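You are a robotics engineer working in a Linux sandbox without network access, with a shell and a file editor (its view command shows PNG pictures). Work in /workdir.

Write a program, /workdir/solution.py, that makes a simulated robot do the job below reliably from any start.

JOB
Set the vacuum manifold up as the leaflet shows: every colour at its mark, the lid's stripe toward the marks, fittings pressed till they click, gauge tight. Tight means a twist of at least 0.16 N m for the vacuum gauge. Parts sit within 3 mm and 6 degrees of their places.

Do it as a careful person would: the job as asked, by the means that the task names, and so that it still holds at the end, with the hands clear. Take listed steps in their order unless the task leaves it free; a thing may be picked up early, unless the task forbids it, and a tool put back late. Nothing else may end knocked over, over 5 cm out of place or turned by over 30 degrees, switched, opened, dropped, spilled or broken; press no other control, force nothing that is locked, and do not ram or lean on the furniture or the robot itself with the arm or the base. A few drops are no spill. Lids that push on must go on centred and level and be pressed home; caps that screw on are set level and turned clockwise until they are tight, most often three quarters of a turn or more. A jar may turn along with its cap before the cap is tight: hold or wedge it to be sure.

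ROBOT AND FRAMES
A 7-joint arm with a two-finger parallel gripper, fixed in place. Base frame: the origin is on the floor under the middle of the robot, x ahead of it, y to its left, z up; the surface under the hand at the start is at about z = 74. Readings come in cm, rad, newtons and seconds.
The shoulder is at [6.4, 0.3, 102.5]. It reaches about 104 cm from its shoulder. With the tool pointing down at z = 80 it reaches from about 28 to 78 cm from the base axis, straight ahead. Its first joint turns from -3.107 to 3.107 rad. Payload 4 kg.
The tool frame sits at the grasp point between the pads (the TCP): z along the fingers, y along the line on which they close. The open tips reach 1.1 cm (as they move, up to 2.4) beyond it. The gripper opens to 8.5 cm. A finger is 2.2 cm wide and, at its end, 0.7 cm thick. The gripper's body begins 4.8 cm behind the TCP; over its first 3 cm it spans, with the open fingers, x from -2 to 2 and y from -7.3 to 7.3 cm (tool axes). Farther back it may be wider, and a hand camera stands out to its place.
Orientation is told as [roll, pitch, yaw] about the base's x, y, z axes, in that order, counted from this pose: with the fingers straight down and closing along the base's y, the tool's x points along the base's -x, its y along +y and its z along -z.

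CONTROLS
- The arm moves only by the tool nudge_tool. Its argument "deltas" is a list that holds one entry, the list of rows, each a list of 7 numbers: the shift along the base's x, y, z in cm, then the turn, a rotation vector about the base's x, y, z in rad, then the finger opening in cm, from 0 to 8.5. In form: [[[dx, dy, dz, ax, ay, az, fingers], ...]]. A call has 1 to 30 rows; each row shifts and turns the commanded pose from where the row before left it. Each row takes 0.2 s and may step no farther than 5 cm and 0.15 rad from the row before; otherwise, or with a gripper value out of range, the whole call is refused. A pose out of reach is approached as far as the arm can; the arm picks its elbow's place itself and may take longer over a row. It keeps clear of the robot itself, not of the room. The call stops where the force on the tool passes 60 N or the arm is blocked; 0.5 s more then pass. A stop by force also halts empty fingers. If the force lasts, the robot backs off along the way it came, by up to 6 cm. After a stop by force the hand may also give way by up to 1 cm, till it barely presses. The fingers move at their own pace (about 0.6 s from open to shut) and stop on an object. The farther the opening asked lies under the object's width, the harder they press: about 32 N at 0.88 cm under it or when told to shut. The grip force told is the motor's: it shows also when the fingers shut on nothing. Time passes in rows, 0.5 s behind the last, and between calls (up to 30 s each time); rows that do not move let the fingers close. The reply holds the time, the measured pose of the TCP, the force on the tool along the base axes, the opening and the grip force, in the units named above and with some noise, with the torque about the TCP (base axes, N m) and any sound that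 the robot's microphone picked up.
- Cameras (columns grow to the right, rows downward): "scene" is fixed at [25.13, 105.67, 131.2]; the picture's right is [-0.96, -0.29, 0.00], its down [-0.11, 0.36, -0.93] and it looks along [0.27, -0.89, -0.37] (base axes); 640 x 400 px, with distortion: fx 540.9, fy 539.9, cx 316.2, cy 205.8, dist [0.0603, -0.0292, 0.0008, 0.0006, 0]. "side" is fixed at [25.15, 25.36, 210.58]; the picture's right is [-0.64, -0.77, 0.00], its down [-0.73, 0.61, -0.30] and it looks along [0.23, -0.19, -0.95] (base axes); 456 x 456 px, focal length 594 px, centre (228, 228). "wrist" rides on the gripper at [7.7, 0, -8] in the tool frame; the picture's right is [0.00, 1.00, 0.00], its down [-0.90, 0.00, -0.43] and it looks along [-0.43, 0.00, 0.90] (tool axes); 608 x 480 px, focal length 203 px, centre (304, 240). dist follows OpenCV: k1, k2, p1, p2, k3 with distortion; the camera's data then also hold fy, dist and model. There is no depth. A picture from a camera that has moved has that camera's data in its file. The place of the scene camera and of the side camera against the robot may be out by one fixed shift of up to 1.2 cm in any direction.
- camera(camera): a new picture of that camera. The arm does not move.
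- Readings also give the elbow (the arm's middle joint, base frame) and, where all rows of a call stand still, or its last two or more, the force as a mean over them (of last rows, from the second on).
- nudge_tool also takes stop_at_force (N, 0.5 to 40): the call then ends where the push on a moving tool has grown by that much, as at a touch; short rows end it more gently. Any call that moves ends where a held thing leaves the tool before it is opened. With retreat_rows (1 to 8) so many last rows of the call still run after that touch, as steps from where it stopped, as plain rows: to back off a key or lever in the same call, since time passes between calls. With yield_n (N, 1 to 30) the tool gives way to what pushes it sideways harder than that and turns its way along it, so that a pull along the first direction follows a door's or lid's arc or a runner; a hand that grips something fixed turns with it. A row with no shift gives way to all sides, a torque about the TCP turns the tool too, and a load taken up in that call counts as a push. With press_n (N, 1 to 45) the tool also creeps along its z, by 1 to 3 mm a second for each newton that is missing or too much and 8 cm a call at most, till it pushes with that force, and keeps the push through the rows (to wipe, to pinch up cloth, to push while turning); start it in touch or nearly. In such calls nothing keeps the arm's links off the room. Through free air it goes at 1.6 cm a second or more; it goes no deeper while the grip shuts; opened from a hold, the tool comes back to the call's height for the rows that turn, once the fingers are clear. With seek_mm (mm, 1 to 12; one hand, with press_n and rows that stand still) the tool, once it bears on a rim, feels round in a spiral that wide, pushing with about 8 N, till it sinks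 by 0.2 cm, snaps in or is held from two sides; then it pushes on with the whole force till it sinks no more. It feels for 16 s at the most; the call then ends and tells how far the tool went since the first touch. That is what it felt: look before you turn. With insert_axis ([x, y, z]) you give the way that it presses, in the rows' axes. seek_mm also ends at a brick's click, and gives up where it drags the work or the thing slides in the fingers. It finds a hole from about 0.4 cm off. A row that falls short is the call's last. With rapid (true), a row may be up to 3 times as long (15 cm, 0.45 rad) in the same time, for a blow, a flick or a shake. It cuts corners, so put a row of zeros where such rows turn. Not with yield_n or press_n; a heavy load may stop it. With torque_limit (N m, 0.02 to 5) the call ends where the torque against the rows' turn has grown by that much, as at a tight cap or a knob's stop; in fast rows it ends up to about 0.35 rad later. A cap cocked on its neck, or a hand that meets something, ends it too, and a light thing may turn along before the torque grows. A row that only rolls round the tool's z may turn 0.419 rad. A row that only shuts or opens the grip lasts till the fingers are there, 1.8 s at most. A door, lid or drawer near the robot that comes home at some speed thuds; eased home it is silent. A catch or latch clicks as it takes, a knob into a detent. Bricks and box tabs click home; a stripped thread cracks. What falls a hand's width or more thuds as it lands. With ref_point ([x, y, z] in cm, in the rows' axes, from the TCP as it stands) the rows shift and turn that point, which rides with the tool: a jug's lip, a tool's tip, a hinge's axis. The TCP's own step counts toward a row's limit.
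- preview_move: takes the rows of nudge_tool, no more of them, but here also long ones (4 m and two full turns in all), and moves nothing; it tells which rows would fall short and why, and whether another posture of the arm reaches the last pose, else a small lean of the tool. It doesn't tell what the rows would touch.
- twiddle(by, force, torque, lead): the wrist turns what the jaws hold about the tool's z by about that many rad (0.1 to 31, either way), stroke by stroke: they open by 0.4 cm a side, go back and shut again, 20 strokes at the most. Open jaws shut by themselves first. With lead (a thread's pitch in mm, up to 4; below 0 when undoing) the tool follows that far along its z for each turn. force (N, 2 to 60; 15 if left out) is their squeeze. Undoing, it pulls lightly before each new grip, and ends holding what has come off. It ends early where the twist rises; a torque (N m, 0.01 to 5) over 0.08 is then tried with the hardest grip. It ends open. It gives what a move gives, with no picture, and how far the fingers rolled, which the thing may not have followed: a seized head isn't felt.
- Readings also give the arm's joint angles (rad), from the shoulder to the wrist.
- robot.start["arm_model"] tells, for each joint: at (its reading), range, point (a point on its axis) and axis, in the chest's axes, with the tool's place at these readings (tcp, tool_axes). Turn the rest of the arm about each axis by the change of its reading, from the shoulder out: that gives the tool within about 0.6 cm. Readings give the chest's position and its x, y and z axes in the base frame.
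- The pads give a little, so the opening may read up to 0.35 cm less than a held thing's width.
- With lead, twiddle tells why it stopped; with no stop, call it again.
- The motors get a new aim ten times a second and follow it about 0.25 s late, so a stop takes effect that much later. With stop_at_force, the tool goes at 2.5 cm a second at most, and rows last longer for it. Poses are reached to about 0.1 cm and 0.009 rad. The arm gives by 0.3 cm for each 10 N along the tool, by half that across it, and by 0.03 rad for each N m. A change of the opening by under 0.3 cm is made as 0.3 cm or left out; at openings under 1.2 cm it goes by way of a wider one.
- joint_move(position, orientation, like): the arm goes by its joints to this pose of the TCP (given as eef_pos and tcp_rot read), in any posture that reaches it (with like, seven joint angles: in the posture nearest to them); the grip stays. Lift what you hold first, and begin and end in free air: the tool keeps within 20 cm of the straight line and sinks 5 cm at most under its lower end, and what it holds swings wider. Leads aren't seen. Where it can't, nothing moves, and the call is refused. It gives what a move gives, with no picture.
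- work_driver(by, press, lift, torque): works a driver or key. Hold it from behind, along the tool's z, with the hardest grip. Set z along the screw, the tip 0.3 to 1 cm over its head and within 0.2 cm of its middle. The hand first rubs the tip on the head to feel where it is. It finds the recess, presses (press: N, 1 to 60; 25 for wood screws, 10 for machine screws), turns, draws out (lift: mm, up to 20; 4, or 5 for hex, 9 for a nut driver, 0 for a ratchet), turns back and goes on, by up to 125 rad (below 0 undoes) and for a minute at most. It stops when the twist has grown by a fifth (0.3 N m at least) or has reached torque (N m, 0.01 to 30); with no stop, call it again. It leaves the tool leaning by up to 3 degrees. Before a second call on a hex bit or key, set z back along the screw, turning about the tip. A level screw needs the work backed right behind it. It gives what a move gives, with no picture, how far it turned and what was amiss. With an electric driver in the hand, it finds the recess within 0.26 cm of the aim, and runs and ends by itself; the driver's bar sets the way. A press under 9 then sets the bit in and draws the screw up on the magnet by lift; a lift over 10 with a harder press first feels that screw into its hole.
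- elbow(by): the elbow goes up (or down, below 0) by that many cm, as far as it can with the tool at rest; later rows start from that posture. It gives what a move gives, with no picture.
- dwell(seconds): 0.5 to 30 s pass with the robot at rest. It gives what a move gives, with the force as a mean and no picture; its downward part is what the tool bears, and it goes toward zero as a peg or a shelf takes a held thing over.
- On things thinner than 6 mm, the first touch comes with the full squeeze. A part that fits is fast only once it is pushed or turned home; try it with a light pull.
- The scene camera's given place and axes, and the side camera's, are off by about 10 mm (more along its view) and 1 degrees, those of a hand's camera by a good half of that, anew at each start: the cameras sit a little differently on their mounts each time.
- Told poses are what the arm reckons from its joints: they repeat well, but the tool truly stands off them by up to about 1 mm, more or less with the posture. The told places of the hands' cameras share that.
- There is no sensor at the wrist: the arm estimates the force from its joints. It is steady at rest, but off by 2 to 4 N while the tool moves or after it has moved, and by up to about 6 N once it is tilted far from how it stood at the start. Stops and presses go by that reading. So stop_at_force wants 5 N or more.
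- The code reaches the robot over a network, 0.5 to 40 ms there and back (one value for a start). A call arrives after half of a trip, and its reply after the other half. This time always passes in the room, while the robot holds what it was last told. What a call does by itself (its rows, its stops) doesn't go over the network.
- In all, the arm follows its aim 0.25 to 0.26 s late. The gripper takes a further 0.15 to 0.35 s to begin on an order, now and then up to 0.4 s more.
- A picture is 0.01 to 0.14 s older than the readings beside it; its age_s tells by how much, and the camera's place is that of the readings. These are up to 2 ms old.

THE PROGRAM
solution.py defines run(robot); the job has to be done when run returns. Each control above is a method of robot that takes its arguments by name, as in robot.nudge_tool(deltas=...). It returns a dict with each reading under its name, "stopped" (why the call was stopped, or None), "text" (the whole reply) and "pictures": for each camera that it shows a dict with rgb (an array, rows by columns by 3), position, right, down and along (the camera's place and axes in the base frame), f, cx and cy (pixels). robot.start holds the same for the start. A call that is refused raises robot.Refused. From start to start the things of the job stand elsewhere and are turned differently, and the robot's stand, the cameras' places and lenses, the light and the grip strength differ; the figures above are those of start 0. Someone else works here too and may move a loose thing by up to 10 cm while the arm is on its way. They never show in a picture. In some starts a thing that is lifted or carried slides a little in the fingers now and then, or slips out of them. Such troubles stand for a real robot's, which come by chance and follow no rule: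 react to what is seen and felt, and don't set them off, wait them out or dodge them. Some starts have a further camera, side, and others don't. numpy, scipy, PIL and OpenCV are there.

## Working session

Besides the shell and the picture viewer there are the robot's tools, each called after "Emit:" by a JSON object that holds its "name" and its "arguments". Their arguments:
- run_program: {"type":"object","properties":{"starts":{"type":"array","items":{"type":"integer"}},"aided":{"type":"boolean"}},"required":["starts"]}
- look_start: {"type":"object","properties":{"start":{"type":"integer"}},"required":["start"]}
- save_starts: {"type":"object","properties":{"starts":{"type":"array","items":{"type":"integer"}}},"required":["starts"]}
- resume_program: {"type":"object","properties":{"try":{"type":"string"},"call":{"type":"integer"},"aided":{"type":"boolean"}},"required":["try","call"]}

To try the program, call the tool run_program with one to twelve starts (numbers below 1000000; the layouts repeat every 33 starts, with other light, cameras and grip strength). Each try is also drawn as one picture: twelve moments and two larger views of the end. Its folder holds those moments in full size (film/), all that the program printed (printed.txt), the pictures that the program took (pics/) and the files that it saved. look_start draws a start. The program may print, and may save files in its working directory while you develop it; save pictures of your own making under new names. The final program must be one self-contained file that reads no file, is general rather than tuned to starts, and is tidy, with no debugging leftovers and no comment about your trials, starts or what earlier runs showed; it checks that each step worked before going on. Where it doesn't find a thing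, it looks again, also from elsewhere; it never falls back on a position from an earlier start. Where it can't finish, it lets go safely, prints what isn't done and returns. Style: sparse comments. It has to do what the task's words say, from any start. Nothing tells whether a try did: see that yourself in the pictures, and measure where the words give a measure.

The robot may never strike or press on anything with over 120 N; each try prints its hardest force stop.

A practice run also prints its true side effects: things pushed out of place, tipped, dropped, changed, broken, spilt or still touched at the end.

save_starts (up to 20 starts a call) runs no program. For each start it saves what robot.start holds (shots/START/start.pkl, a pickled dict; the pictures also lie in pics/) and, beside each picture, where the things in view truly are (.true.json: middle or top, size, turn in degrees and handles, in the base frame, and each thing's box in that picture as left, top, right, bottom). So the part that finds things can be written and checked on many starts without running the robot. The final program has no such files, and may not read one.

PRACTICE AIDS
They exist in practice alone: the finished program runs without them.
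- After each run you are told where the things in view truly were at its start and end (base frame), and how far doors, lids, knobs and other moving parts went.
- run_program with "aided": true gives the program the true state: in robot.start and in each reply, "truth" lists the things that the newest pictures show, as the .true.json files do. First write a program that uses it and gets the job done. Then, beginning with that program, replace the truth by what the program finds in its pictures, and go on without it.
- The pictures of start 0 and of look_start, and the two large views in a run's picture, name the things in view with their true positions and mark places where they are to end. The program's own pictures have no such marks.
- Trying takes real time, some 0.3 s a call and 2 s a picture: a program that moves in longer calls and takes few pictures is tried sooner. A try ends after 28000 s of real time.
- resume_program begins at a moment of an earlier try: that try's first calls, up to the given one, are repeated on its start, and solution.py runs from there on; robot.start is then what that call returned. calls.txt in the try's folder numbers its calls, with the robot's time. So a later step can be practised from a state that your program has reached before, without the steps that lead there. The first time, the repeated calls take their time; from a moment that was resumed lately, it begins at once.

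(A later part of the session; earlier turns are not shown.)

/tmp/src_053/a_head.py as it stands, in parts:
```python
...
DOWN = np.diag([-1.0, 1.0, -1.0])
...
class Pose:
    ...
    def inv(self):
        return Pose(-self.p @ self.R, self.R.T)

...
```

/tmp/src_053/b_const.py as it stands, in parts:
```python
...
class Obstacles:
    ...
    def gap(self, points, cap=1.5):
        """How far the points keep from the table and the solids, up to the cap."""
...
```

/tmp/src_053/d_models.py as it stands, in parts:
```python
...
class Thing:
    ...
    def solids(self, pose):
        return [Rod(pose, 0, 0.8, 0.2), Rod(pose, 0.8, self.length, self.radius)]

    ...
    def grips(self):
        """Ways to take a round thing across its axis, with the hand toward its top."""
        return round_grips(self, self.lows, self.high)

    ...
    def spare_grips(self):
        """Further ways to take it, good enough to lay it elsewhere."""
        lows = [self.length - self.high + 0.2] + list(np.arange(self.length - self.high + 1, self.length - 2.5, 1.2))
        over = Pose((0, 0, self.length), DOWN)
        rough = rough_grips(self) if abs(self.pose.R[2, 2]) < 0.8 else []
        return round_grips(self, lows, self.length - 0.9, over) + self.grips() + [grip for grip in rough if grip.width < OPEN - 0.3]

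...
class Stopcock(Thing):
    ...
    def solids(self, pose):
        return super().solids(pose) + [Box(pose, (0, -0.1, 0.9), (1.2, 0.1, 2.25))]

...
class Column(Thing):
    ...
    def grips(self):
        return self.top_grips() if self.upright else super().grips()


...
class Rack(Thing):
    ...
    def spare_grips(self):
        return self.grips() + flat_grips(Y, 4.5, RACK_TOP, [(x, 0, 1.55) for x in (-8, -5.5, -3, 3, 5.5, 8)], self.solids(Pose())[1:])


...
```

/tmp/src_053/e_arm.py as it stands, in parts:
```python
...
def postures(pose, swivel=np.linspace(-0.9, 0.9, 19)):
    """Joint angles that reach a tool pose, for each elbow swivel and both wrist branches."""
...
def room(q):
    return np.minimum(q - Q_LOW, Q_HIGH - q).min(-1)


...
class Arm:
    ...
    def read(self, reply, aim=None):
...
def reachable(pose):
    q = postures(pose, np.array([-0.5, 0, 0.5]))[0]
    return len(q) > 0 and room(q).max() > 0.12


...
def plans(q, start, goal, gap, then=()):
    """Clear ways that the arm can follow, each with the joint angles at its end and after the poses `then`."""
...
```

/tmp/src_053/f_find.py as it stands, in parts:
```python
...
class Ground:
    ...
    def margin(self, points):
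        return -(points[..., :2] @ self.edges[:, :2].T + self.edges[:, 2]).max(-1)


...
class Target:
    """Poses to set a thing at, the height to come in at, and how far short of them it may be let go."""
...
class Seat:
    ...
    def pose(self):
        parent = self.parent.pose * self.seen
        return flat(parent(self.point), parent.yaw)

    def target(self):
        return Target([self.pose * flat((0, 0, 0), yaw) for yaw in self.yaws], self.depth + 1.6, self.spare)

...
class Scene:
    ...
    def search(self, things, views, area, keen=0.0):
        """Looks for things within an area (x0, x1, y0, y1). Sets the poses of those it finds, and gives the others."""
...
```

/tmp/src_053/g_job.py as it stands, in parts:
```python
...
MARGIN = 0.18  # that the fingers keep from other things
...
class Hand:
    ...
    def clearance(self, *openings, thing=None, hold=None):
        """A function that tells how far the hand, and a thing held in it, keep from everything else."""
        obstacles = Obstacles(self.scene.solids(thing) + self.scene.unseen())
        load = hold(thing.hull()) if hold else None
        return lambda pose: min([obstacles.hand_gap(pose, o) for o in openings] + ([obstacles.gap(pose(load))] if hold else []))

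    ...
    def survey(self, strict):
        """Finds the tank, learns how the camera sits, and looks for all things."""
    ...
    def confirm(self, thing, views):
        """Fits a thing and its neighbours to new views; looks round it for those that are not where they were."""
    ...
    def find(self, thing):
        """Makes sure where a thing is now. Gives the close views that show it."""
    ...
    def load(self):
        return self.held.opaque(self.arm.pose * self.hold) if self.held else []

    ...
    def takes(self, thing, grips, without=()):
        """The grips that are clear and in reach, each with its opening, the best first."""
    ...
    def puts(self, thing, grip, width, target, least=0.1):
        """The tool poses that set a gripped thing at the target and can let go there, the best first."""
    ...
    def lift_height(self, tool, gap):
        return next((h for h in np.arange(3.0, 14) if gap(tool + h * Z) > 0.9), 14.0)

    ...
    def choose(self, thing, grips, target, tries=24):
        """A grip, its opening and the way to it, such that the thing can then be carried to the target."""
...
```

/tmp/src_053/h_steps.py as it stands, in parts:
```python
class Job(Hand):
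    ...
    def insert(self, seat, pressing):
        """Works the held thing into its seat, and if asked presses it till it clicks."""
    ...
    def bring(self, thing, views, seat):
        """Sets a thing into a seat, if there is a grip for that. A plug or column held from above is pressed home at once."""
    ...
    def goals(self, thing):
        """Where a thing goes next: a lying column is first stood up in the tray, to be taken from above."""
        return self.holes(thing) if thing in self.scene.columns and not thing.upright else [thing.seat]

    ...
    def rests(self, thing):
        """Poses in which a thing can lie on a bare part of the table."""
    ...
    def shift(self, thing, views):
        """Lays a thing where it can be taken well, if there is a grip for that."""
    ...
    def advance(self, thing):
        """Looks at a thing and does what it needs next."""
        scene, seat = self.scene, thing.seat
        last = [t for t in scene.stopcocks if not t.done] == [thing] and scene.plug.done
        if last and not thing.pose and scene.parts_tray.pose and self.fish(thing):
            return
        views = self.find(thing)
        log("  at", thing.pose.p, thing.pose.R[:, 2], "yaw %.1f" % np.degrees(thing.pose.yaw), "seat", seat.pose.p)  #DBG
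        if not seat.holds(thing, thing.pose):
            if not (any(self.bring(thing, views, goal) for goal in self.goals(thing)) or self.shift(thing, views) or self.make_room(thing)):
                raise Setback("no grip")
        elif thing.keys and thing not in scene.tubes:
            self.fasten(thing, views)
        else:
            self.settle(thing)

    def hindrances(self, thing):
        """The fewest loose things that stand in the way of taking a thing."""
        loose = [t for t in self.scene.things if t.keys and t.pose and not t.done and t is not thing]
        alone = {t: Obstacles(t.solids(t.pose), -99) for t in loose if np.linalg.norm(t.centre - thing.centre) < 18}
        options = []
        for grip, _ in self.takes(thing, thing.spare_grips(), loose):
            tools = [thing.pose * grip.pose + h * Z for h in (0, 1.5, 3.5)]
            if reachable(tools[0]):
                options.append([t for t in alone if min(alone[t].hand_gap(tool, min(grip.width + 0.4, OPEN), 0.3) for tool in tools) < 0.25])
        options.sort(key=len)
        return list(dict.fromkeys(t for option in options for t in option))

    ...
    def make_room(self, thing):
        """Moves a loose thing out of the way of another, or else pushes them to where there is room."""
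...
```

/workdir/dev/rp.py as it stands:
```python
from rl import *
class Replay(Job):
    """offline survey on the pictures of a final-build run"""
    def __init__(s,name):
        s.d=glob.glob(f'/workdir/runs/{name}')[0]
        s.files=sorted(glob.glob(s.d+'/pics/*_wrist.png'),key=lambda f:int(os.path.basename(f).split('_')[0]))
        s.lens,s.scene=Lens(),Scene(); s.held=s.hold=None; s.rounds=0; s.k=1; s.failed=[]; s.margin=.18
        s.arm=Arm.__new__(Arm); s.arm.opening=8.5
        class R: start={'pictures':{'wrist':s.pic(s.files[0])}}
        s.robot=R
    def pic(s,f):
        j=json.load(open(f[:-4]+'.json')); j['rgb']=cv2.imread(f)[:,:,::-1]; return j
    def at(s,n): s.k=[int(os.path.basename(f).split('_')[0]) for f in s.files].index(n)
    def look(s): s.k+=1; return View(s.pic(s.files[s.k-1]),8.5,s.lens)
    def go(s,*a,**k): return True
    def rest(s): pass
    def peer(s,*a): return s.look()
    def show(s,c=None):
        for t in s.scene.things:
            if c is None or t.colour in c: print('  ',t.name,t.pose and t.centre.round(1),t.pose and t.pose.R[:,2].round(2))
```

```bash
cd /workdir; nproc; python3 - <<'E'
import re
p='src/h_steps.py'
s=open(p).read()
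old="""            if not (any(self.bring(thing, views, goal) for goal in self.goals(thing)) or self.shift(thing, views) or self.make_room(thing)):
"""
new="""            if self.margin > MARGIN / 2 and self.secure(thing):
                return
            if not (any(self.bring(thing, views, goal) for goal in self.goals(thing)) or self.shift(thing, views) or self.make_room(thing)):
"""
assert s.count(old)==1
s=s.replace(old,new)
old="""    def hindrances(self, thing):
"""
new='''    def secure(self, thing):
        """Moves a longer thing that leans on this one near the table's edge, lest it roll off. Tells whether there was one."""
        scene, alone = self.scene, Obstacles(thing.solids(thing.pose), -99)
        for other in scene.lying:
            leaning = other.length > thing.length + 1 and alone.gap(other.body) < 0.3
            if leaning and scene.ground.margin(other.body).min() < 5 and self.takes(other, other.spare_grips()):
                return self.shift(other, self.find(other))
        return False

    def hindrances(self, thing):
'''
s=s.replace(old,new)
open(p,'w').write(s)
E
cat dev/rl.py | head -30; cat dev/mk.sh dev/final.sh; grep -n "length" src/d_models.py | head -20; grep -n "def reachable" -A5 src/e_arm.py; grep -n "def __init__" -A10 src/e_arm.py
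```

```text
2
from lib import *
import json
exec(compile(open('/workdir/dev/z_dbg.py').read().split('_look =')[0].replace('def log(','def _log('),'dbg','exec'),globals())
np.set_printoptions(precision=2,suppress=True,linewidth=200)
def log(*a): print(*a)
import lib
class Run:
    """offline access to a run: r.job(k) restores the state at view k; r.view(k)"""
    def __init__(s,name):
        s.d=glob.glob(f'/workdir/runs/{name}')[0]; s.S=pickle.load(open(s.d+'/views.pkl','rb'))
        s.files=sorted(glob.glob(s.d+'/pics/*_wrist.png'),key=lambda f:int(os.path.basename(f).split('_')[0]))[-len(s.S):]
        st=sorted(glob.glob(s.d+'/state_*.pkl')); s.ground=pickle.load(open(st[0],'rb'))[1] if st else None
        s.lens=Lens(); s.lens.mount=Pose(*s.S[-1]['mount']); s.lens.table=s.S[-1]['table']
        f=s.d+'/pics/000_wrist.png'
        if os.path.exists(f):
            j=json.load(open(f[:-4]+'.json')); j['rgb']=cv2.imread(f)[:,:,::-1]; L=Lens(); View(j,8.5,L)
            if L.burnt: s.lens.table,s.lens.burnt=L.table,True
    def view(s,k):
        j=json.load(open(s.files[k][:-4]+'.json')); j['rgb']=cv2.imread(s.files[k])[:,:,::-1]
        v=View(j,s.S[k]['opening'],s.lens); v.tool=v.tool.moved(s.S[k].get('offset',np.zeros(6))); return v
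    def job(s,k=-1,st=None):
        d=s.S[k] if st is None else pickle.load(open(s.d+f'/state_{st}.pkl','rb'))[0]
        j=Job.__new__(Job); j.lens=Lens(); j.held=j.hold=None; j.failed=[]; j.margin=0.18; j.scene=Scene(); j.arm=Arm.__new__(Arm); restore(j,d,s.ground)
        j.arm.q=d['q']; j.arm.opening=d['opening']; j.arm.pose=j.arm.aim
        j.held=next((t for t in j.scene.things if t.name==d['held']),None); j.hold=d['hold'] and Pose(*d['hold']); j.width=d['opening']
        return j
    def draw(s,k,centre=None,half=(130,100),zoom=2,st=None):
        v=s.view(k); j=s.job(k if st is None else st); it=[(t.model,v.tool*j.hold if t is j.held else t.pose) for t in j.scene.things if t.pose and t.model]
        if isinstance(centre,str): t=[t for t in j.scene.things if t.name==centre][0]; centre=v.tool(j.hold(t.pivot)) if t is j.held else t.centre
        if centre is None: centre=v.tool((0,0,2))
#!/bin/bash
# mk.sh UPTO [resume state]
cd /workdir/dev; R=None; [ -n "$2" ] && R="'$(ls /workdir/runs/$2*/state_$3.pkl)'"
(cat ../src/[a-y]_*.py; echo "UPTO=$1; RESUME=$R"; cat z_dbg.py ${RUN:-z_run.py}) > /workdir/solution.py; python3 -m py_compile /workdir/solution.py
#!/bin/bash
cd /workdir; cat src/[a-y]_*.py src/z_main.py | grep -v '#DBG' | sed 's/ as setback:/:/' | python3 -c "
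import sys,re
s=sys.stdin.read()
s=re.sub(r'\n\n+(\n    def )',r'\n\1',s); s=re.sub(r'\n{4,}','\n\n\n',s)
open('${1:-solution.py}','w').write(s.rstrip('\n')+'\n')"
python3 -m py_compile ${1:-solution.py}; wc ${1:-solution.py}
95:    core = thing.pose(np.outer(np.linspace(0, thing.length, 21), Z))
96:    long = thing.length > 2 * thing.radius + 3
97:    anchors = core[[10, 6, 14, 17]] if long else [thing.pose(Z * (thing.length / 2 + 0.25))]
130:    length, radius, pivot, keys = 0.0, 0.0, (0, 0, 0), ()
156:        return [Rod(pose, 0, 0.8, 0.2), Rod(pose, 0.8, self.length, self.radius)]
178:        lows = [self.length - self.high + 0.2] + list(np.arange(self.length - self.high + 1, self.length - 2.5, 1.2))
179:        over = Pose((0, 0, self.length), DOWN)
181:        return round_grips(self, lows, self.length - 0.9, over) + self.grips() + [grip for grip in rough if grip.width < OPEN - 0.3]
197:    length, radius, pivot, spin = 3.2, 0.61, (0, 0, 1.55), 0.3
219:    length, radius, pivot, least = 7.0, 0.76, (0, 0, 4.5), 0.42
250:    below = Pose((0, 0, LUER - Stopcock.length))
265:    length, radius, pivot, least, racked = 7.6, 0.78, (0, 0, 5.5), 0.28, True
276:        return [Rod(pose, 0, self.length, self.radius)]
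280:    length, radius, pivot, colour, least = 2.4, 0.6, (0, 0, 1.6), "dark", 0.45
288:    length, radius, pivot, least = 3.9, 2.05, (0, 0, 2.85), 0.42
296:        return [Rod(pose, 0, 1.8, 0.45), Rod(pose, 1.8, self.length, self.radius)]
129:def reachable(pose):
130-    q = postures(pose, np.array([-0.5, 0, 0.5]))[0]
131-    return len(q) > 0 and room(q).max() > 0.12
132-
133-
134-def drawn_in(pose):
81:    def __init__(self, robot):
82-        self.robot, self.grip, self.clicked, self.popped = robot, OPEN, False, False
83-        self.read(robot.start)
84-
85-    def read(self, reply, aim=None):
86-        self.reply, self.stopped = reply, reply["stopped"]
87-        self.pose = Pose(reply["eef_pos"], Rotation.from_euler("xyz", reply["tcp_rot"]).as_matrix() @ DOWN)
88-        self.q, self.opening, self.force = np.array(reply["joint angles"]), reply["opening"], np.array(reply["force"])
89-        for sound in re.findall("snap|click|pop", str(reply.get("heard"))):
90-            self.clicked, self.popped = sound != "pop", sound == "pop" or self.popped
91-        log("  HEARD", reply["heard"]) if "heard" in reply else 0  #DBG
```

```bash
cd /workdir/dev; cat > /tmp/t7018.py <<'E'
import sys,time
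sys.path.insert(0,'/workdir/dev')
from rp import *
r=Replay(sys.argv[1]); t0=time.time()
import io,contextlib
with contextlib.redirect_stdout(io.StringIO()):
    r.survey(True)
sc=r.scene; r.show(['purple','blue'])
for t in sc.things:
    if not t.pose or t in (sc.tank,): continue
    al=Obstacles(t.solids(t.pose),-99)
    for o in sc.lying:
        if o is not t and al.gap(o.body)<1.0: print(t.name,'|',o.name,'gap %.2f'%al.gap(o.body),'margin %.1f'%sc.ground.margin(o.body).min(),len(r.takes(o,o.spare_grips())))
print(time.time()-t0)
if '7018' in sys.argv[1]:
    stop=next(t for t in sc.stopcocks if t.colour=='purple'); col=next(t for t in sc.columns if t.colour=='purple')
    r.at(754); v=[r.look(),r.look()]; print(r.confirm(stop,v), r.confirm(col,v)); r.show(['purple'])
    print('gap',Obstacles(stop.solids(stop.pose),-99).gap(col.body))
    r.arm.q=np.array([2.18,-0.869,1.363,1.674,0.848,1.662,2.318]); r.arm.aim=r.arm.pose=Pose((45.95,-2.2,102.53),DOWN)
    r.find=lambda t:v
    def take(*a): print('take',a[2].pose.p,a[3],getattr(a[2],'rough',None)); 
    r.take=take; r.carry=lambda t:print('carry',len(t.poses),t.poses[0].p); r.set_down=lambda e:None
    print(r.secure(stop),time.time()-t0)
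E
(timeout 200 python3 /tmp/t7018.py 053_start7018 > /tmp/o1.txt 2>&1 &  timeout 200 python3 /tmp/t7018.py 048_start220 > /tmp/o2.txt 2>&1; wait); cat /tmp/o1.txt /tmp/o2.txt
```

```text
   blue tube [66.6 33.9 80.9] [0. 0. 1.]
   purple tube [66.6 21.3 80.9] [0. 0. 1.]
   blue column [42.9 37.8 74.9] [0.34 0.94 0.04]
   purple column [43.3 27.3 75.2] [-0.79 -0.58 -0.2 ]
   blue stopcock [56.9 39.2 74.6] [ 0.73 -0.68  0.  ]
   purple stopcock [46.4 31.2 75.7] [-0.75 -0.66 -0.  ]
parts tray | red column gap -0.02 margin 20.1 0
parts tray | yellow column gap 0.21 margin 14.1 44
parts tray | purple column gap 0.21 margin 0.8 584
parts tray | red stopcock gap 0.22 margin 12.1 147
parts tray | yellow stopcock gap 0.09 margin 18.8 28
parts tray | green stopcock gap 0.21 margin 3.5 80
parts tray | blue stopcock gap 0.70 margin 15.7 156
parts tray | purple stopcock gap 0.22 margin 4.8 67
purple column | purple stopcock gap -0.14 margin 4.8 67
yellow stopcock | blue stopcock gap 0.77 margin 15.7 156
blue stopcock | yellow stopcock gap 0.70 margin 18.8 28
purple stopcock | purple column gap -0.04 margin 0.8 584
65.55940747261047
True True
   purple tube [66.6 21.3 80.9] [0. 0. 1.]
   purple column [43.3 27.3 75.3] [-0.79 -0.58 -0.19]
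   purple stopcock [46.5 31.2 75.7] [-0.76 -0.65 -0.  ]
gap -0.05112498883599659
False 84.09036993980408
   blue tube [66.6 34.1 80.9] [0. 0. 1.]
   purple tube [66.6 21.5 80.9] [0. 0. 1.]
   blue column [42.9 38.  74.9] [0.34 0.94 0.04]
   purple column [43.4 27.5 75.1] [-0.79 -0.59 -0.19]
   blue stopcock [56.9 39.4 74.6] [ 0.73 -0.68 -0.  ]
   purple stopcock [46.5 31.4 75.7] [-0.75 -0.66 -0.  ]
parts tray | red column gap -0.03 margin 20.2 0
parts tray | yellow column gap 0.21 margin 14.1 44
parts tray | purple column gap 0.09 margin 0.8 414
parts tray | red stopcock gap 0.21 margin 12.2 147
parts tray | yellow stopcock gap 0.09 margin 18.5 28
parts tray | green stopcock gap 0.22 margin 3.6 80
parts tray | blue stopcock gap 0.71 margin 15.2 158
parts tray | purple stopcock gap 0.21 margin 4.7 61
purple column | purple stopcock gap -0.15 margin 4.7 61
yellow stopcock | blue stopcock gap 0.77 margin 15.2 158
blue stopcock | yellow stopcock gap 0.72 margin 18.5 28
purple stopcock | purple column gap -0.03 margin 0.8 414
64.84948563575745
```

```bash
cd /workdir/dev; cat > /tmp/t2.py <<'E'
import sys,time
sys.path.insert(0,'/workdir/dev')
from rp import *
r=Replay('053_start7018'); t0=time.time()
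import io,contextlib
with contextlib.redirect_stdout(io.StringIO()):
    r.survey(True)
sc=r.scene
stop=next(t for t in sc.stopcocks if t.colour=='purple'); col=next(t for t in sc.columns if t.colour=='purple')
r.at(754); v=[r.look(),r.look()]; print(r.confirm(stop,v), r.confirm(col,v))
r.arm.q=np.array([2.18,-0.869,1.363,1.674,0.848,1.662,2.318]); r.arm.aim=r.arm.pose=Pose((45.95,-2.2,102.53),DOWN)
r.find=lambda t:v
def take(*a): print('take',a[2].pose.p,a[3],getattr(a[2],'rough',None)); 
r.take=take; r.carry=lambda t:print('carry',len(t.poses),t.poses[0].p); r.set_down=lambda e:None
while True:
    if os.path.exists('/tmp/cmd.py'):
        c=open('/tmp/cmd.py').read(); os.remove('/tmp/cmd.py')
        try: exec(c)
        except Exception: traceback.print_exc(file=sys.stdout)
        print('DONE',flush=True)
    time.sleep(.2)
    if time.time()-t0>600: break
E
cat > /tmp/cmd.py <<'E'
print('lying',[t.name for t in sc.lying]); print(col.length,stop.length,sc.ground.margin(col.body).min(),len(r.takes(col,col.spare_grips())))
R=r.rests(col); print(len(R),R and R[0].p); print([(g.pose.p,g.ready) for g in r.goals(col)])
before=col.pose; ok=[]
for pose in R:
    col.pose=pose; goals=[s.target() for s in r.goals(col)[:1] if s.ready]
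    tk=r.takes(col,sorted(col.grips(),key=lambda g:g.cost)[:24])[:4]
    print(len(tk),[(reachable(pose*g.pose),[len(r.puts(col,g.pose,g.width,x)) for x in goals]) for g,_ in tk])
col.pose=before
print(r.choose(col,col.spare_grips(),Target(R)) is not None)
print(len(r.takes(col,col.grips())))
E
nohup python3 /tmp/t2.py > /tmp/o1.txt 2>&1 &
for i in $(seq 200); do grep -q DONE /tmp/o1.txt && break; sleep 1; done; cat /tmp/o1.txt
```

```text
True True
lying ['red column', 'yellow column', 'blue column', 'purple column', 'red stopcock', 'yellow stopcock', 'green stopcock', 'blue stopcock', 'purple stopcock', 'plug']
7.0 3.2 0.7882208095276013 765
24 [54.5  46.   74.86]
[(array([58.65, 33.91, 75.38]), True), (array([58.69, 17.11, 75.38]), True), (array([58.66, 29.71, 75.38]), True), (array([58.67, 25.51, 75.38]), True)]
4 [(np.True_, [16]), (np.True_, [16]), (np.True_, [15]), (np.True_, [15])]
4 [(np.True_, [16]), (np.True_, [16]), (np.True_, [15]), (np.True_, [15])]
4 [(np.True_, [16]), (np.True_, [16]), (np.True_, [15]), (np.True_, [15])]
4 [(np.True_, [11]), (np.True_, [10]), (np.True_, [13]), (np.True_, [13])]
4 [(np.True_, [11]), (np.True_, [10]), (np.True_, [13]), (np.True_, [13])]
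4 [(np.True_, [11]), (np.True_, [10]), (np.True_, [13]), (np.True_, [13])]
2 [(np.True_, [11]), (np.True_, [10])]
2 [(np.True_, [11]), (np.True_, [10])]
0 []
0 []
2 [(np.True_, [13]), (np.True_, [13])]
0 []
0 []
0 []
0 []
0 []
0 []
0 []
0 []
0 []
2 [(np.True_, [13]), (np.True_, [13])]
4 [(np.True_, [16]), (np.True_, [16]), (np.True_, [15]), (np.True_, [15])]
4 [(np.True_, [16]), (np.True_, [16]), (np.True_, [15]), (np.True_, [15])]
4 [(np.True_, [16]), (np.True_, [16]), (np.True_, [15]), (np.True_, [15])]
False
236
DONE
```

```bash
cd /workdir/dev; cat > /tmp/cmd.py <<'E'
T=Target(R); n=0
tk=r.takes(col,col.spare_grips())
for grip,opening in tk[:400:20]:
    tool=col.pose*grip.pose
    ends=r.puts(col,grip.pose,grip.width,T)
    laden=r.clearance(grip.width,thing=col,hold=grip.pose.inv()); lifted=tool+r.lift_height(tool,laden)*Z
    pl=list(plans(r.arm.q,r.arm.aim,tool+3.5*Z,r.clearance(opening),[tool,lifted]))
    print('%.2f'%grip.cost,grip.rough,grip.pose.p,bool(reachable(tool)),len(ends),len(pl),pl and ends and any(plans(pl[0][1],lifted,ends[0]+T.above*Z,laden,[ends[0]])))
print(r.clearance(3)(r.arm.aim))
E
: > /tmp/o1.txt; for i in $(seq 100); do grep -q DONE /tmp/o1.txt && break; sleep 1; done; cat /tmp/o1.txt | tr -d '\0'; grep -n "^def plans" -A32 ../src/e_arm.py
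```

```text
0.94 False [1.13 0.74 3.7 ] True 0 0 []
1.23 False [1.77 1.16 3.34] True 10 0 []
1.36 False [1.78 1.16 4.98] True 23 1 False
1.51 False [1.67 1.09 4.25] True 23 0 []
1.58 False [2.01 0.66 4.54] True 10 0 []
1.66 False [1.78 1.16 4.18] True 23 1 False
1.73 False [1.41 1.58 3.34] True 11 0 []
1.80 False [1.82 1.19 4.67] True 19 0 []
1.85 False [1.45 1.62 3.74] False 15 0 []
1.86 False [1.73 0.57 5.09] True 0 0 []
1.98 False [2.06 0.68 4.54] False 16 0 []
1.86 False [1.33 1.48 4.95] True 0 0 []
2.13 False [1.45 1.62 5.34] False 15 0 []
2.15 False [1.67 1.09 3.05] True 23 0 []
2.27 False [1.41 1.58 2.14] True 14 0 []
2.30 False [2.07 0.68 5.33] True 17 0 []
2.09 False [0.91 1.79 3.15] True 0 0 []
2.43 False [1.45 1.62 2.26] True 14 0 []
2.20 False [1.31 1.46 5.33] True 24 0 []
1.94 False [0.9  1.01 2.5 ] True 0 0 []
1.5
DONE
184:def plans(q, start, goal, gap, then=()):
185-    """Clear ways that the arm can follow, each with the joint angles at its end and after the poses `then`."""
186-    ends = []
187-    for ways in routes(start, goal, gap):
188-        for way in islice(ways, 1):
189-            end = track(q, way)
190-            if end is not None and then:
191-                end = track(end, list(then))
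192-            if end is not None and all(np.abs(end - other).max() > 0.5 for other in ends):
193-                ends.append(end)
194-                yield way, end
195-
196-
```

```bash
cd /workdir/dev; sed -n 78,90p ../src/g_job.py; cat > /tmp/cmd.py <<'E'
import pickle
S=pickle.load(open(glob.glob('/workdir/runs/050_start240')[0]+'/views.pkl','rb'))
r.arm.aim=r.arm.pose=v[1].tool
for k in (60,100,140,180):
    q0=S[k]['q']; a=S[k].get('aim')
    qs=postures(r.arm.aim,np.array([-0.5,0,0.5]))[0]
    print(q0,len(qs))
qs=sorted(qs,key=lambda q:-room(np.array([q]))[0]); print(qs[0]); r.arm.q=qs[0]
t1=time.time(); print(r.secure(stop),time.time()-t1)
E
: > /tmp/o1.txt; for i in $(seq 100); do grep -q DONE /tmp/o1.txt && break; sleep 1; done; cat /tmp/o1.txt | tr -d '\0'
```

```text
        self.move(*way)

    def rest(self):
        """Takes up the posture from which the table is reached best."""
        self.rise()
        high = HOME + 4 * Z
        if not (self.go(Pose(high.p, self.arm.aim.R)) or self.go(high)):
            self.climb(high.p[2])
        q = postures(high, np.zeros(1))[0]
        if not self.arm.jump(high, q[np.abs(q[:, 4]).argmin()]):
            raise Setback("no way to the rest pose")
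        self.arm.stay(2, grip=OPEN)

[ 0.42  0.81  0.06  1.31 -0.05  1.03 -0.14] 6
[-0.81  0.7  -0.05  1.78  0.06  0.66  2.78] 6
[ 0.03  0.73 -0.58  1.78  0.73  0.55  2.1 ] 6
[ 0.53  0.56  0.25  2.1  -0.4   0.25 -1.84] 6
[ 0.09  0.82 -0.7   1.66  0.8   0.67  2.12]
take [1.57 1.03 4.22] 2.6 False
carry 13 [54.5  46.   74.86]
True 14.774227142333984
DONE
```

```bash
cd /workdir; pkill -f /tmp/t2.py; python3 - <<'E'
p='src/h_steps.py'
s=open(p).read()
old="""            if self.margin > MARGIN / 2 and self.secure(thing):
"""
new="""            patient = self.margin > MARGIN / 2
            if patient and self.secure(thing):
"""
assert s.count(old)==1
open(p,'w').write(s.replace(old,new))
E
dev/final.sh; python3 /tmp/unused.py solution.py; diff /tmp/final_053.py solution.py; cp solution.py /tmp/final_054.py; cp -r src /tmp/src_054
```

```text
  2634  17560 137259 solution.py
unused def run 2628
undefined set()
never loaded set()
attr never loaded set()
longest 172 9
2427a2428,2430
>             patient = self.margin > MARGIN / 2
>             if patient and self.secure(thing):
>                 return
2433a2437,2445
> 
>     def secure(self, thing):
>         """Moves a longer thing that leans on this one near the table's edge, lest it roll off. Tells whether there was one."""
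>         scene, alone = self.scene, Obstacles(thing.solids(thing.pose), -99)
>         for other in scene.lying:
>             leaning = other.length > thing.length + 1 and alone.gap(other.body) < 0.3
>             if leaning and scene.ground.margin(other.body).min() < 5 and self.takes(other, other.spare_grips()):
>                 return self.shift(other, self.find(other))
>         return False
```

Emit:
{"name": "run_program", "arguments": {"starts": [7018,7051]}}

```text
start 7018: the program ran to its end; ended at 1982 s after 1163 calls; force stops 0; side effects: none; picture: runs/054_start7018/film.png
truly, at the start (base frame, cm): manifold tank middle [63.5, -5.7, 79.1], turned -88.0 degrees; collection rack middle [77.3, -42.9, 78.8], turned -172.0 degrees; manifold lid middle [60.8, -38.5, 76.4], turned -88.0 degrees; red collection tube middle [66.7, 29.7, 79.2], turned -90.0 degrees; yellow collection tube middle [66.7, 17.1, 79.2], turned -90.0 degrees; green collection tube middle [66.7, 25.5, 79.2], turned -90.0 degrees; blue collection tube middle [66.7, 33.9, 79.2], turned -90.0 degrees; purple collection tube middle [66.7, 21.3, 79.2], turned -90.0 degrees; red stopcock middle [53.3, 19.9, 75.6], turned 164.0 degrees; red filter column middle [61.4, 24.9, 75.9], turned 176.0 degrees; yellow stopcock middle [60.5, 38.2, 74.6], turned 123.0 degrees; yellow filter column middle [55.1, 27.0, 75.9], turned -176.0 degrees; green stopcock middle [44.6, 20.0, 74.5], turned -5.0 degrees; green filter column middle [58.7, 21.3, 78.9], turned -90.0 degrees; blanking plug middle [42.2, -16.2, 74.6], turned -111.0 degrees; blue stopcock middle [57.2, 39.4, 74.5], turned 47.0 degrees
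truly, at the end (base frame, cm): manifold tank middle [63.5, -5.7, 79.1], turned -89.0 degrees; collection rack middle [63.8, -2.6, 79.3], turned -89.0 degrees; manifold lid middle [63.7, -2.5, 84.9], turned -88.0 degrees; red collection tube middle [63.7, 5.7, 79.5], turned 91.0 degrees; yellow collection tube middle [63.7, 2.4, 79.5], turned -59.0 degrees; green collection tube middle [63.9, -1.0, 79.5], turned 1.0 degrees; blue collection tube middle [64.0, -7.5, 79.5], turned 76.0 degrees; purple collection tube middle [64.1, -10.8, 79.5], turned 137.0 degrees; red stopcock middle [63.2, 5.7, 87.1], turned -88.0 degrees; red filter column middle [63.5, 5.7, 91.4], turned -92.0 degrees; yellow stopcock middle [63.3, 2.4, 87.1], turned -89.0 degrees; yellow filter column middle [63.6, 2.4, 91.4], turned 105.0 degrees; green stopcock middle [63.4, -0.9, 87.1], turned -89.0 degrees; green filter column middle [63.7, -0.9, 91.4], turned 152.0 degrees; blanking plug middle [63.8, -4.2, 86.7], turned -170.0 degrees; blue stopcock middle [63.6, -7.5, 87.1], turned -89.0 degrees
The manifold is set up.

start 7051: the program ran to its end; ended at 2039 s after 1243 calls; force stops 0; side effects: none; picture: runs/054_start7051/film.png
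truly, at the start (base frame, cm): manifold tank middle [63.5, -5.7, 79.1], turned -88.0 degrees; collection rack middle [77.3, -42.9, 78.8], turned -172.0 degrees; manifold lid middle [60.8, -38.5, 76.4], turned -88.0 degrees; red collection tube middle [66.7, 29.7, 79.2], turned -90.0 degrees; yellow collection tube middle [66.7, 17.1, 79.2], turned -90.0 degrees; green collection tube middle [66.7, 25.5, 79.2], turned -90.0 degrees; blue collection tube middle [66.7, 33.9, 79.2], turned -90.0 degrees; purple collection tube middle [66.7, 21.3, 79.2], turned -90.0 degrees; red stopcock middle [53.3, 19.9, 75.6], turned 164.0 degrees; red filter column middle [61.4, 25.0, 75.9], turned 176.0 degrees; yellow stopcock middle [60.5, 38.3, 74.6], turned 124.0 degrees; yellow filter column middle [55.1, 27.0, 75.9], turned -176.0 degrees; green stopcock middle [44.6, 20.1, 74.5], turned -5.0 degrees; green filter column middle [58.7, 21.3, 78.9], turned -90.0 degrees; blanking plug middle [42.2, -16.2, 74.6], turned -111.0 degrees; blue stopcock middle [57.2, 39.4, 74.5], turned 47.0 degrees
truly, at the end (base frame, cm): manifold tank middle [63.5, -5.7, 79.1], turned -88.0 degrees; collection rack middle [63.8, -2.5, 79.3], turned 92.0 degrees; manifold lid middle [63.7, -2.5, 84.9], turned -88.0 degrees; red collection tube middle [63.6, 5.8, 79.5], turned 91.0 degrees; yellow collection tube middle [63.7, 2.4, 79.5], turned -118.0 degrees; green collection tube middle [63.8, -0.8, 79.5], turned 158.0 degrees; blue collection tube middle [64.0, -7.4, 79.5], turned 106.0 degrees; purple collection tube middle [64.1, -10.8, 79.5], turned 137.0 degrees; red stopcock middle [63.2, 5.7, 87.1], turned -89.0 degrees; red filter column middle [63.5, 5.7, 91.4], turned -71.0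 degrees; yellow stopcock middle [63.3, 2.4, 87.1], turned -88.0 degrees; yellow filter column middle [63.5, 2.4, 91.4], turned -137.0 degrees; green stopcock middle [63.3, -0.9, 87.1], turned -90.0 degrees; green filter column middle [63.6, -0.9, 91.4], turned -178.0 degrees; blanking plug middle [63.7, -4.2, 86.7], turned -148.0 degrees; blue stopcock middle [63.5, -7.5, 87.1], turned -88.0 degrees
The manifold is set up.
```

```bash
cd /workdir; python3 - <<'E'
import glob,os,time,collections
B=collections.defaultdict(list)
for d in glob.glob('runs/0[3-5]*_start*'):
    B[d[5:8]].append(d)
f=lambda t:time.strftime('%H:%M',time.gmtime(t))
for b in sorted(B):
    ts=[os.path.getmtime(d+'/film.png') for d in B[b] if os.path.exists(d+'/film.png')]
    s=[min(os.path.getmtime(x) for x in glob.glob(d+'/*')+glob.glob(d+'/pics/000*')) for d in B[b]]
    if ts: print(b,len(B[b]),sorted(map(f,s)),sorted(map(f,ts)))
E
```

```text
030 1 ['00:00'] ['00:00']
031 1 ['00:00'] ['00:00']
032 7 ['00:00', '00:00', '00:00', '00:00', '00:00', '00:00', '00:00'] ['00:00', '00:00', '00:00', '00:00', '00:00', '00:00', '00:00']
033 1 ['00:00'] ['00:00']
034 1 ['00:00'] ['00:00']
035 7 ['00:00', '00:00', '00:00', '00:00', '00:00', '00:00', '00:00'] ['00:00', '00:00', '00:00', '00:00', '00:00', '00:00', '00:00']
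036 7 ['00:00', '00:00', '00:00', '00:00', '00:00', '00:00', '00:00'] ['00:00', '00:00', '00:00', '00:00', '00:00', '00:00', '00:00']
037 1 ['00:00'] ['00:00']
038 1 ['00:00'] ['00:00']
039 1 ['00:00'] ['00:00']
040 7 ['00:00', '00:00', '00:00', '00:00', '00:00', '00:00', '00:00'] ['00:00', '00:00', '00:00', '00:00', '00:00', '00:00', '00:00']
041 7 ['00:00', '00:00', '00:00', '00:00', '00:00', '00:00', '00:00'] ['00:00', '00:00', '00:00', '00:00', '00:00', '00:00', '00:00']
046 7 ['00:00', '00:00', '00:00', '00:00', '00:00', '00:00', '00:00'] ['00:00', '00:00', '00:00', '00:00', '00:00', '00:00', '00:00']
047 1 ['00:00'] ['00:00']
048 7 ['00:00', '00:00', '00:00', '00:00', '00:00', '00:00', '00:00'] ['00:00', '00:00', '00:00', '00:00', '00:00', '00:00', '00:00']
049 7 ['00:00', '00:00', '00:00', '00:00', '00:00', '00:00', '00:00'] ['00:00', '00:00', '00:00', '00:00', '00:00', '00:00', '00:00']
050 7 ['00:00', '00:00', '00:00', '00:00', '00:00', '00:00', '00:00'] ['00:00', '00:00', '00:00', '00:00', '00:00', '00:00', '00:00']
051 7 ['00:00', '00:00', '00:00', '00:00', '00:00', '00:00', '00:00'] ['00:00', '00:00', '00:00', '00:00', '00:00', '00:00', '00:00']
052 7 ['00:00', '00:00', '00:00', '00:00', '00:00', '00:00', '00:00'] ['00:00', '00:00', '00:00', '00:00', '00:00', '00:00', '00:00']
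053 7 ['00:00', '00:00', '00:00', '00:00', '00:00', '00:00', '00:00'] ['00:00', '00:00', '00:00', '00:00', '00:00', '00:00', '00:00']
054 2 ['00:00', '00:00'] ['00:00', '00:00']
```

```bash
cd /workdir; python3 - <<'E'
import glob,re,collections
L=collections.defaultdict(list)
for d in sorted(glob.glob('runs/04[6-9]_start*')+glob.glob('runs/05*_start*')):
    n=int(re.search(r'start(\d+)',d).group(1)); t=open(d+'/calls.txt').read().strip().splitlines()[-1].split()
    L[n%33].append('%s:%d'%(d[5:8],float(t[1])))
for k in sorted(L): print(k,*L[k])
E
```

```text
0 051:1797
1 050:1866
2 048:2073 053:1838
3 050:2107
4 051:2101
5 048:1950 049:1971
6 051:1912
7 048:2289 053:2127
8 050:1986
9 048:948 049:2923 050:2462
10 051:1915
11 051:2043
12 049:2028
13 049:1789
14 046:1893 051:1807
15 048:2642 053:1737
16 046:1855 050:1761
17 051:2045
18 052:1502 053:2255
19 047:2149 052:1863
20 050:1957
21 052:1978
22 048:2423 053:2422 054:1982 054:2038
23 052:2038
24 046:1904 052:1809
25 049:1948
26 049:642 050:1883
27 046:1951 052:1863
28 049:1859
29 046:2044 052:2184
30 046:1864 053:2044
31 048:2087
32 046:2174 053:2014
```

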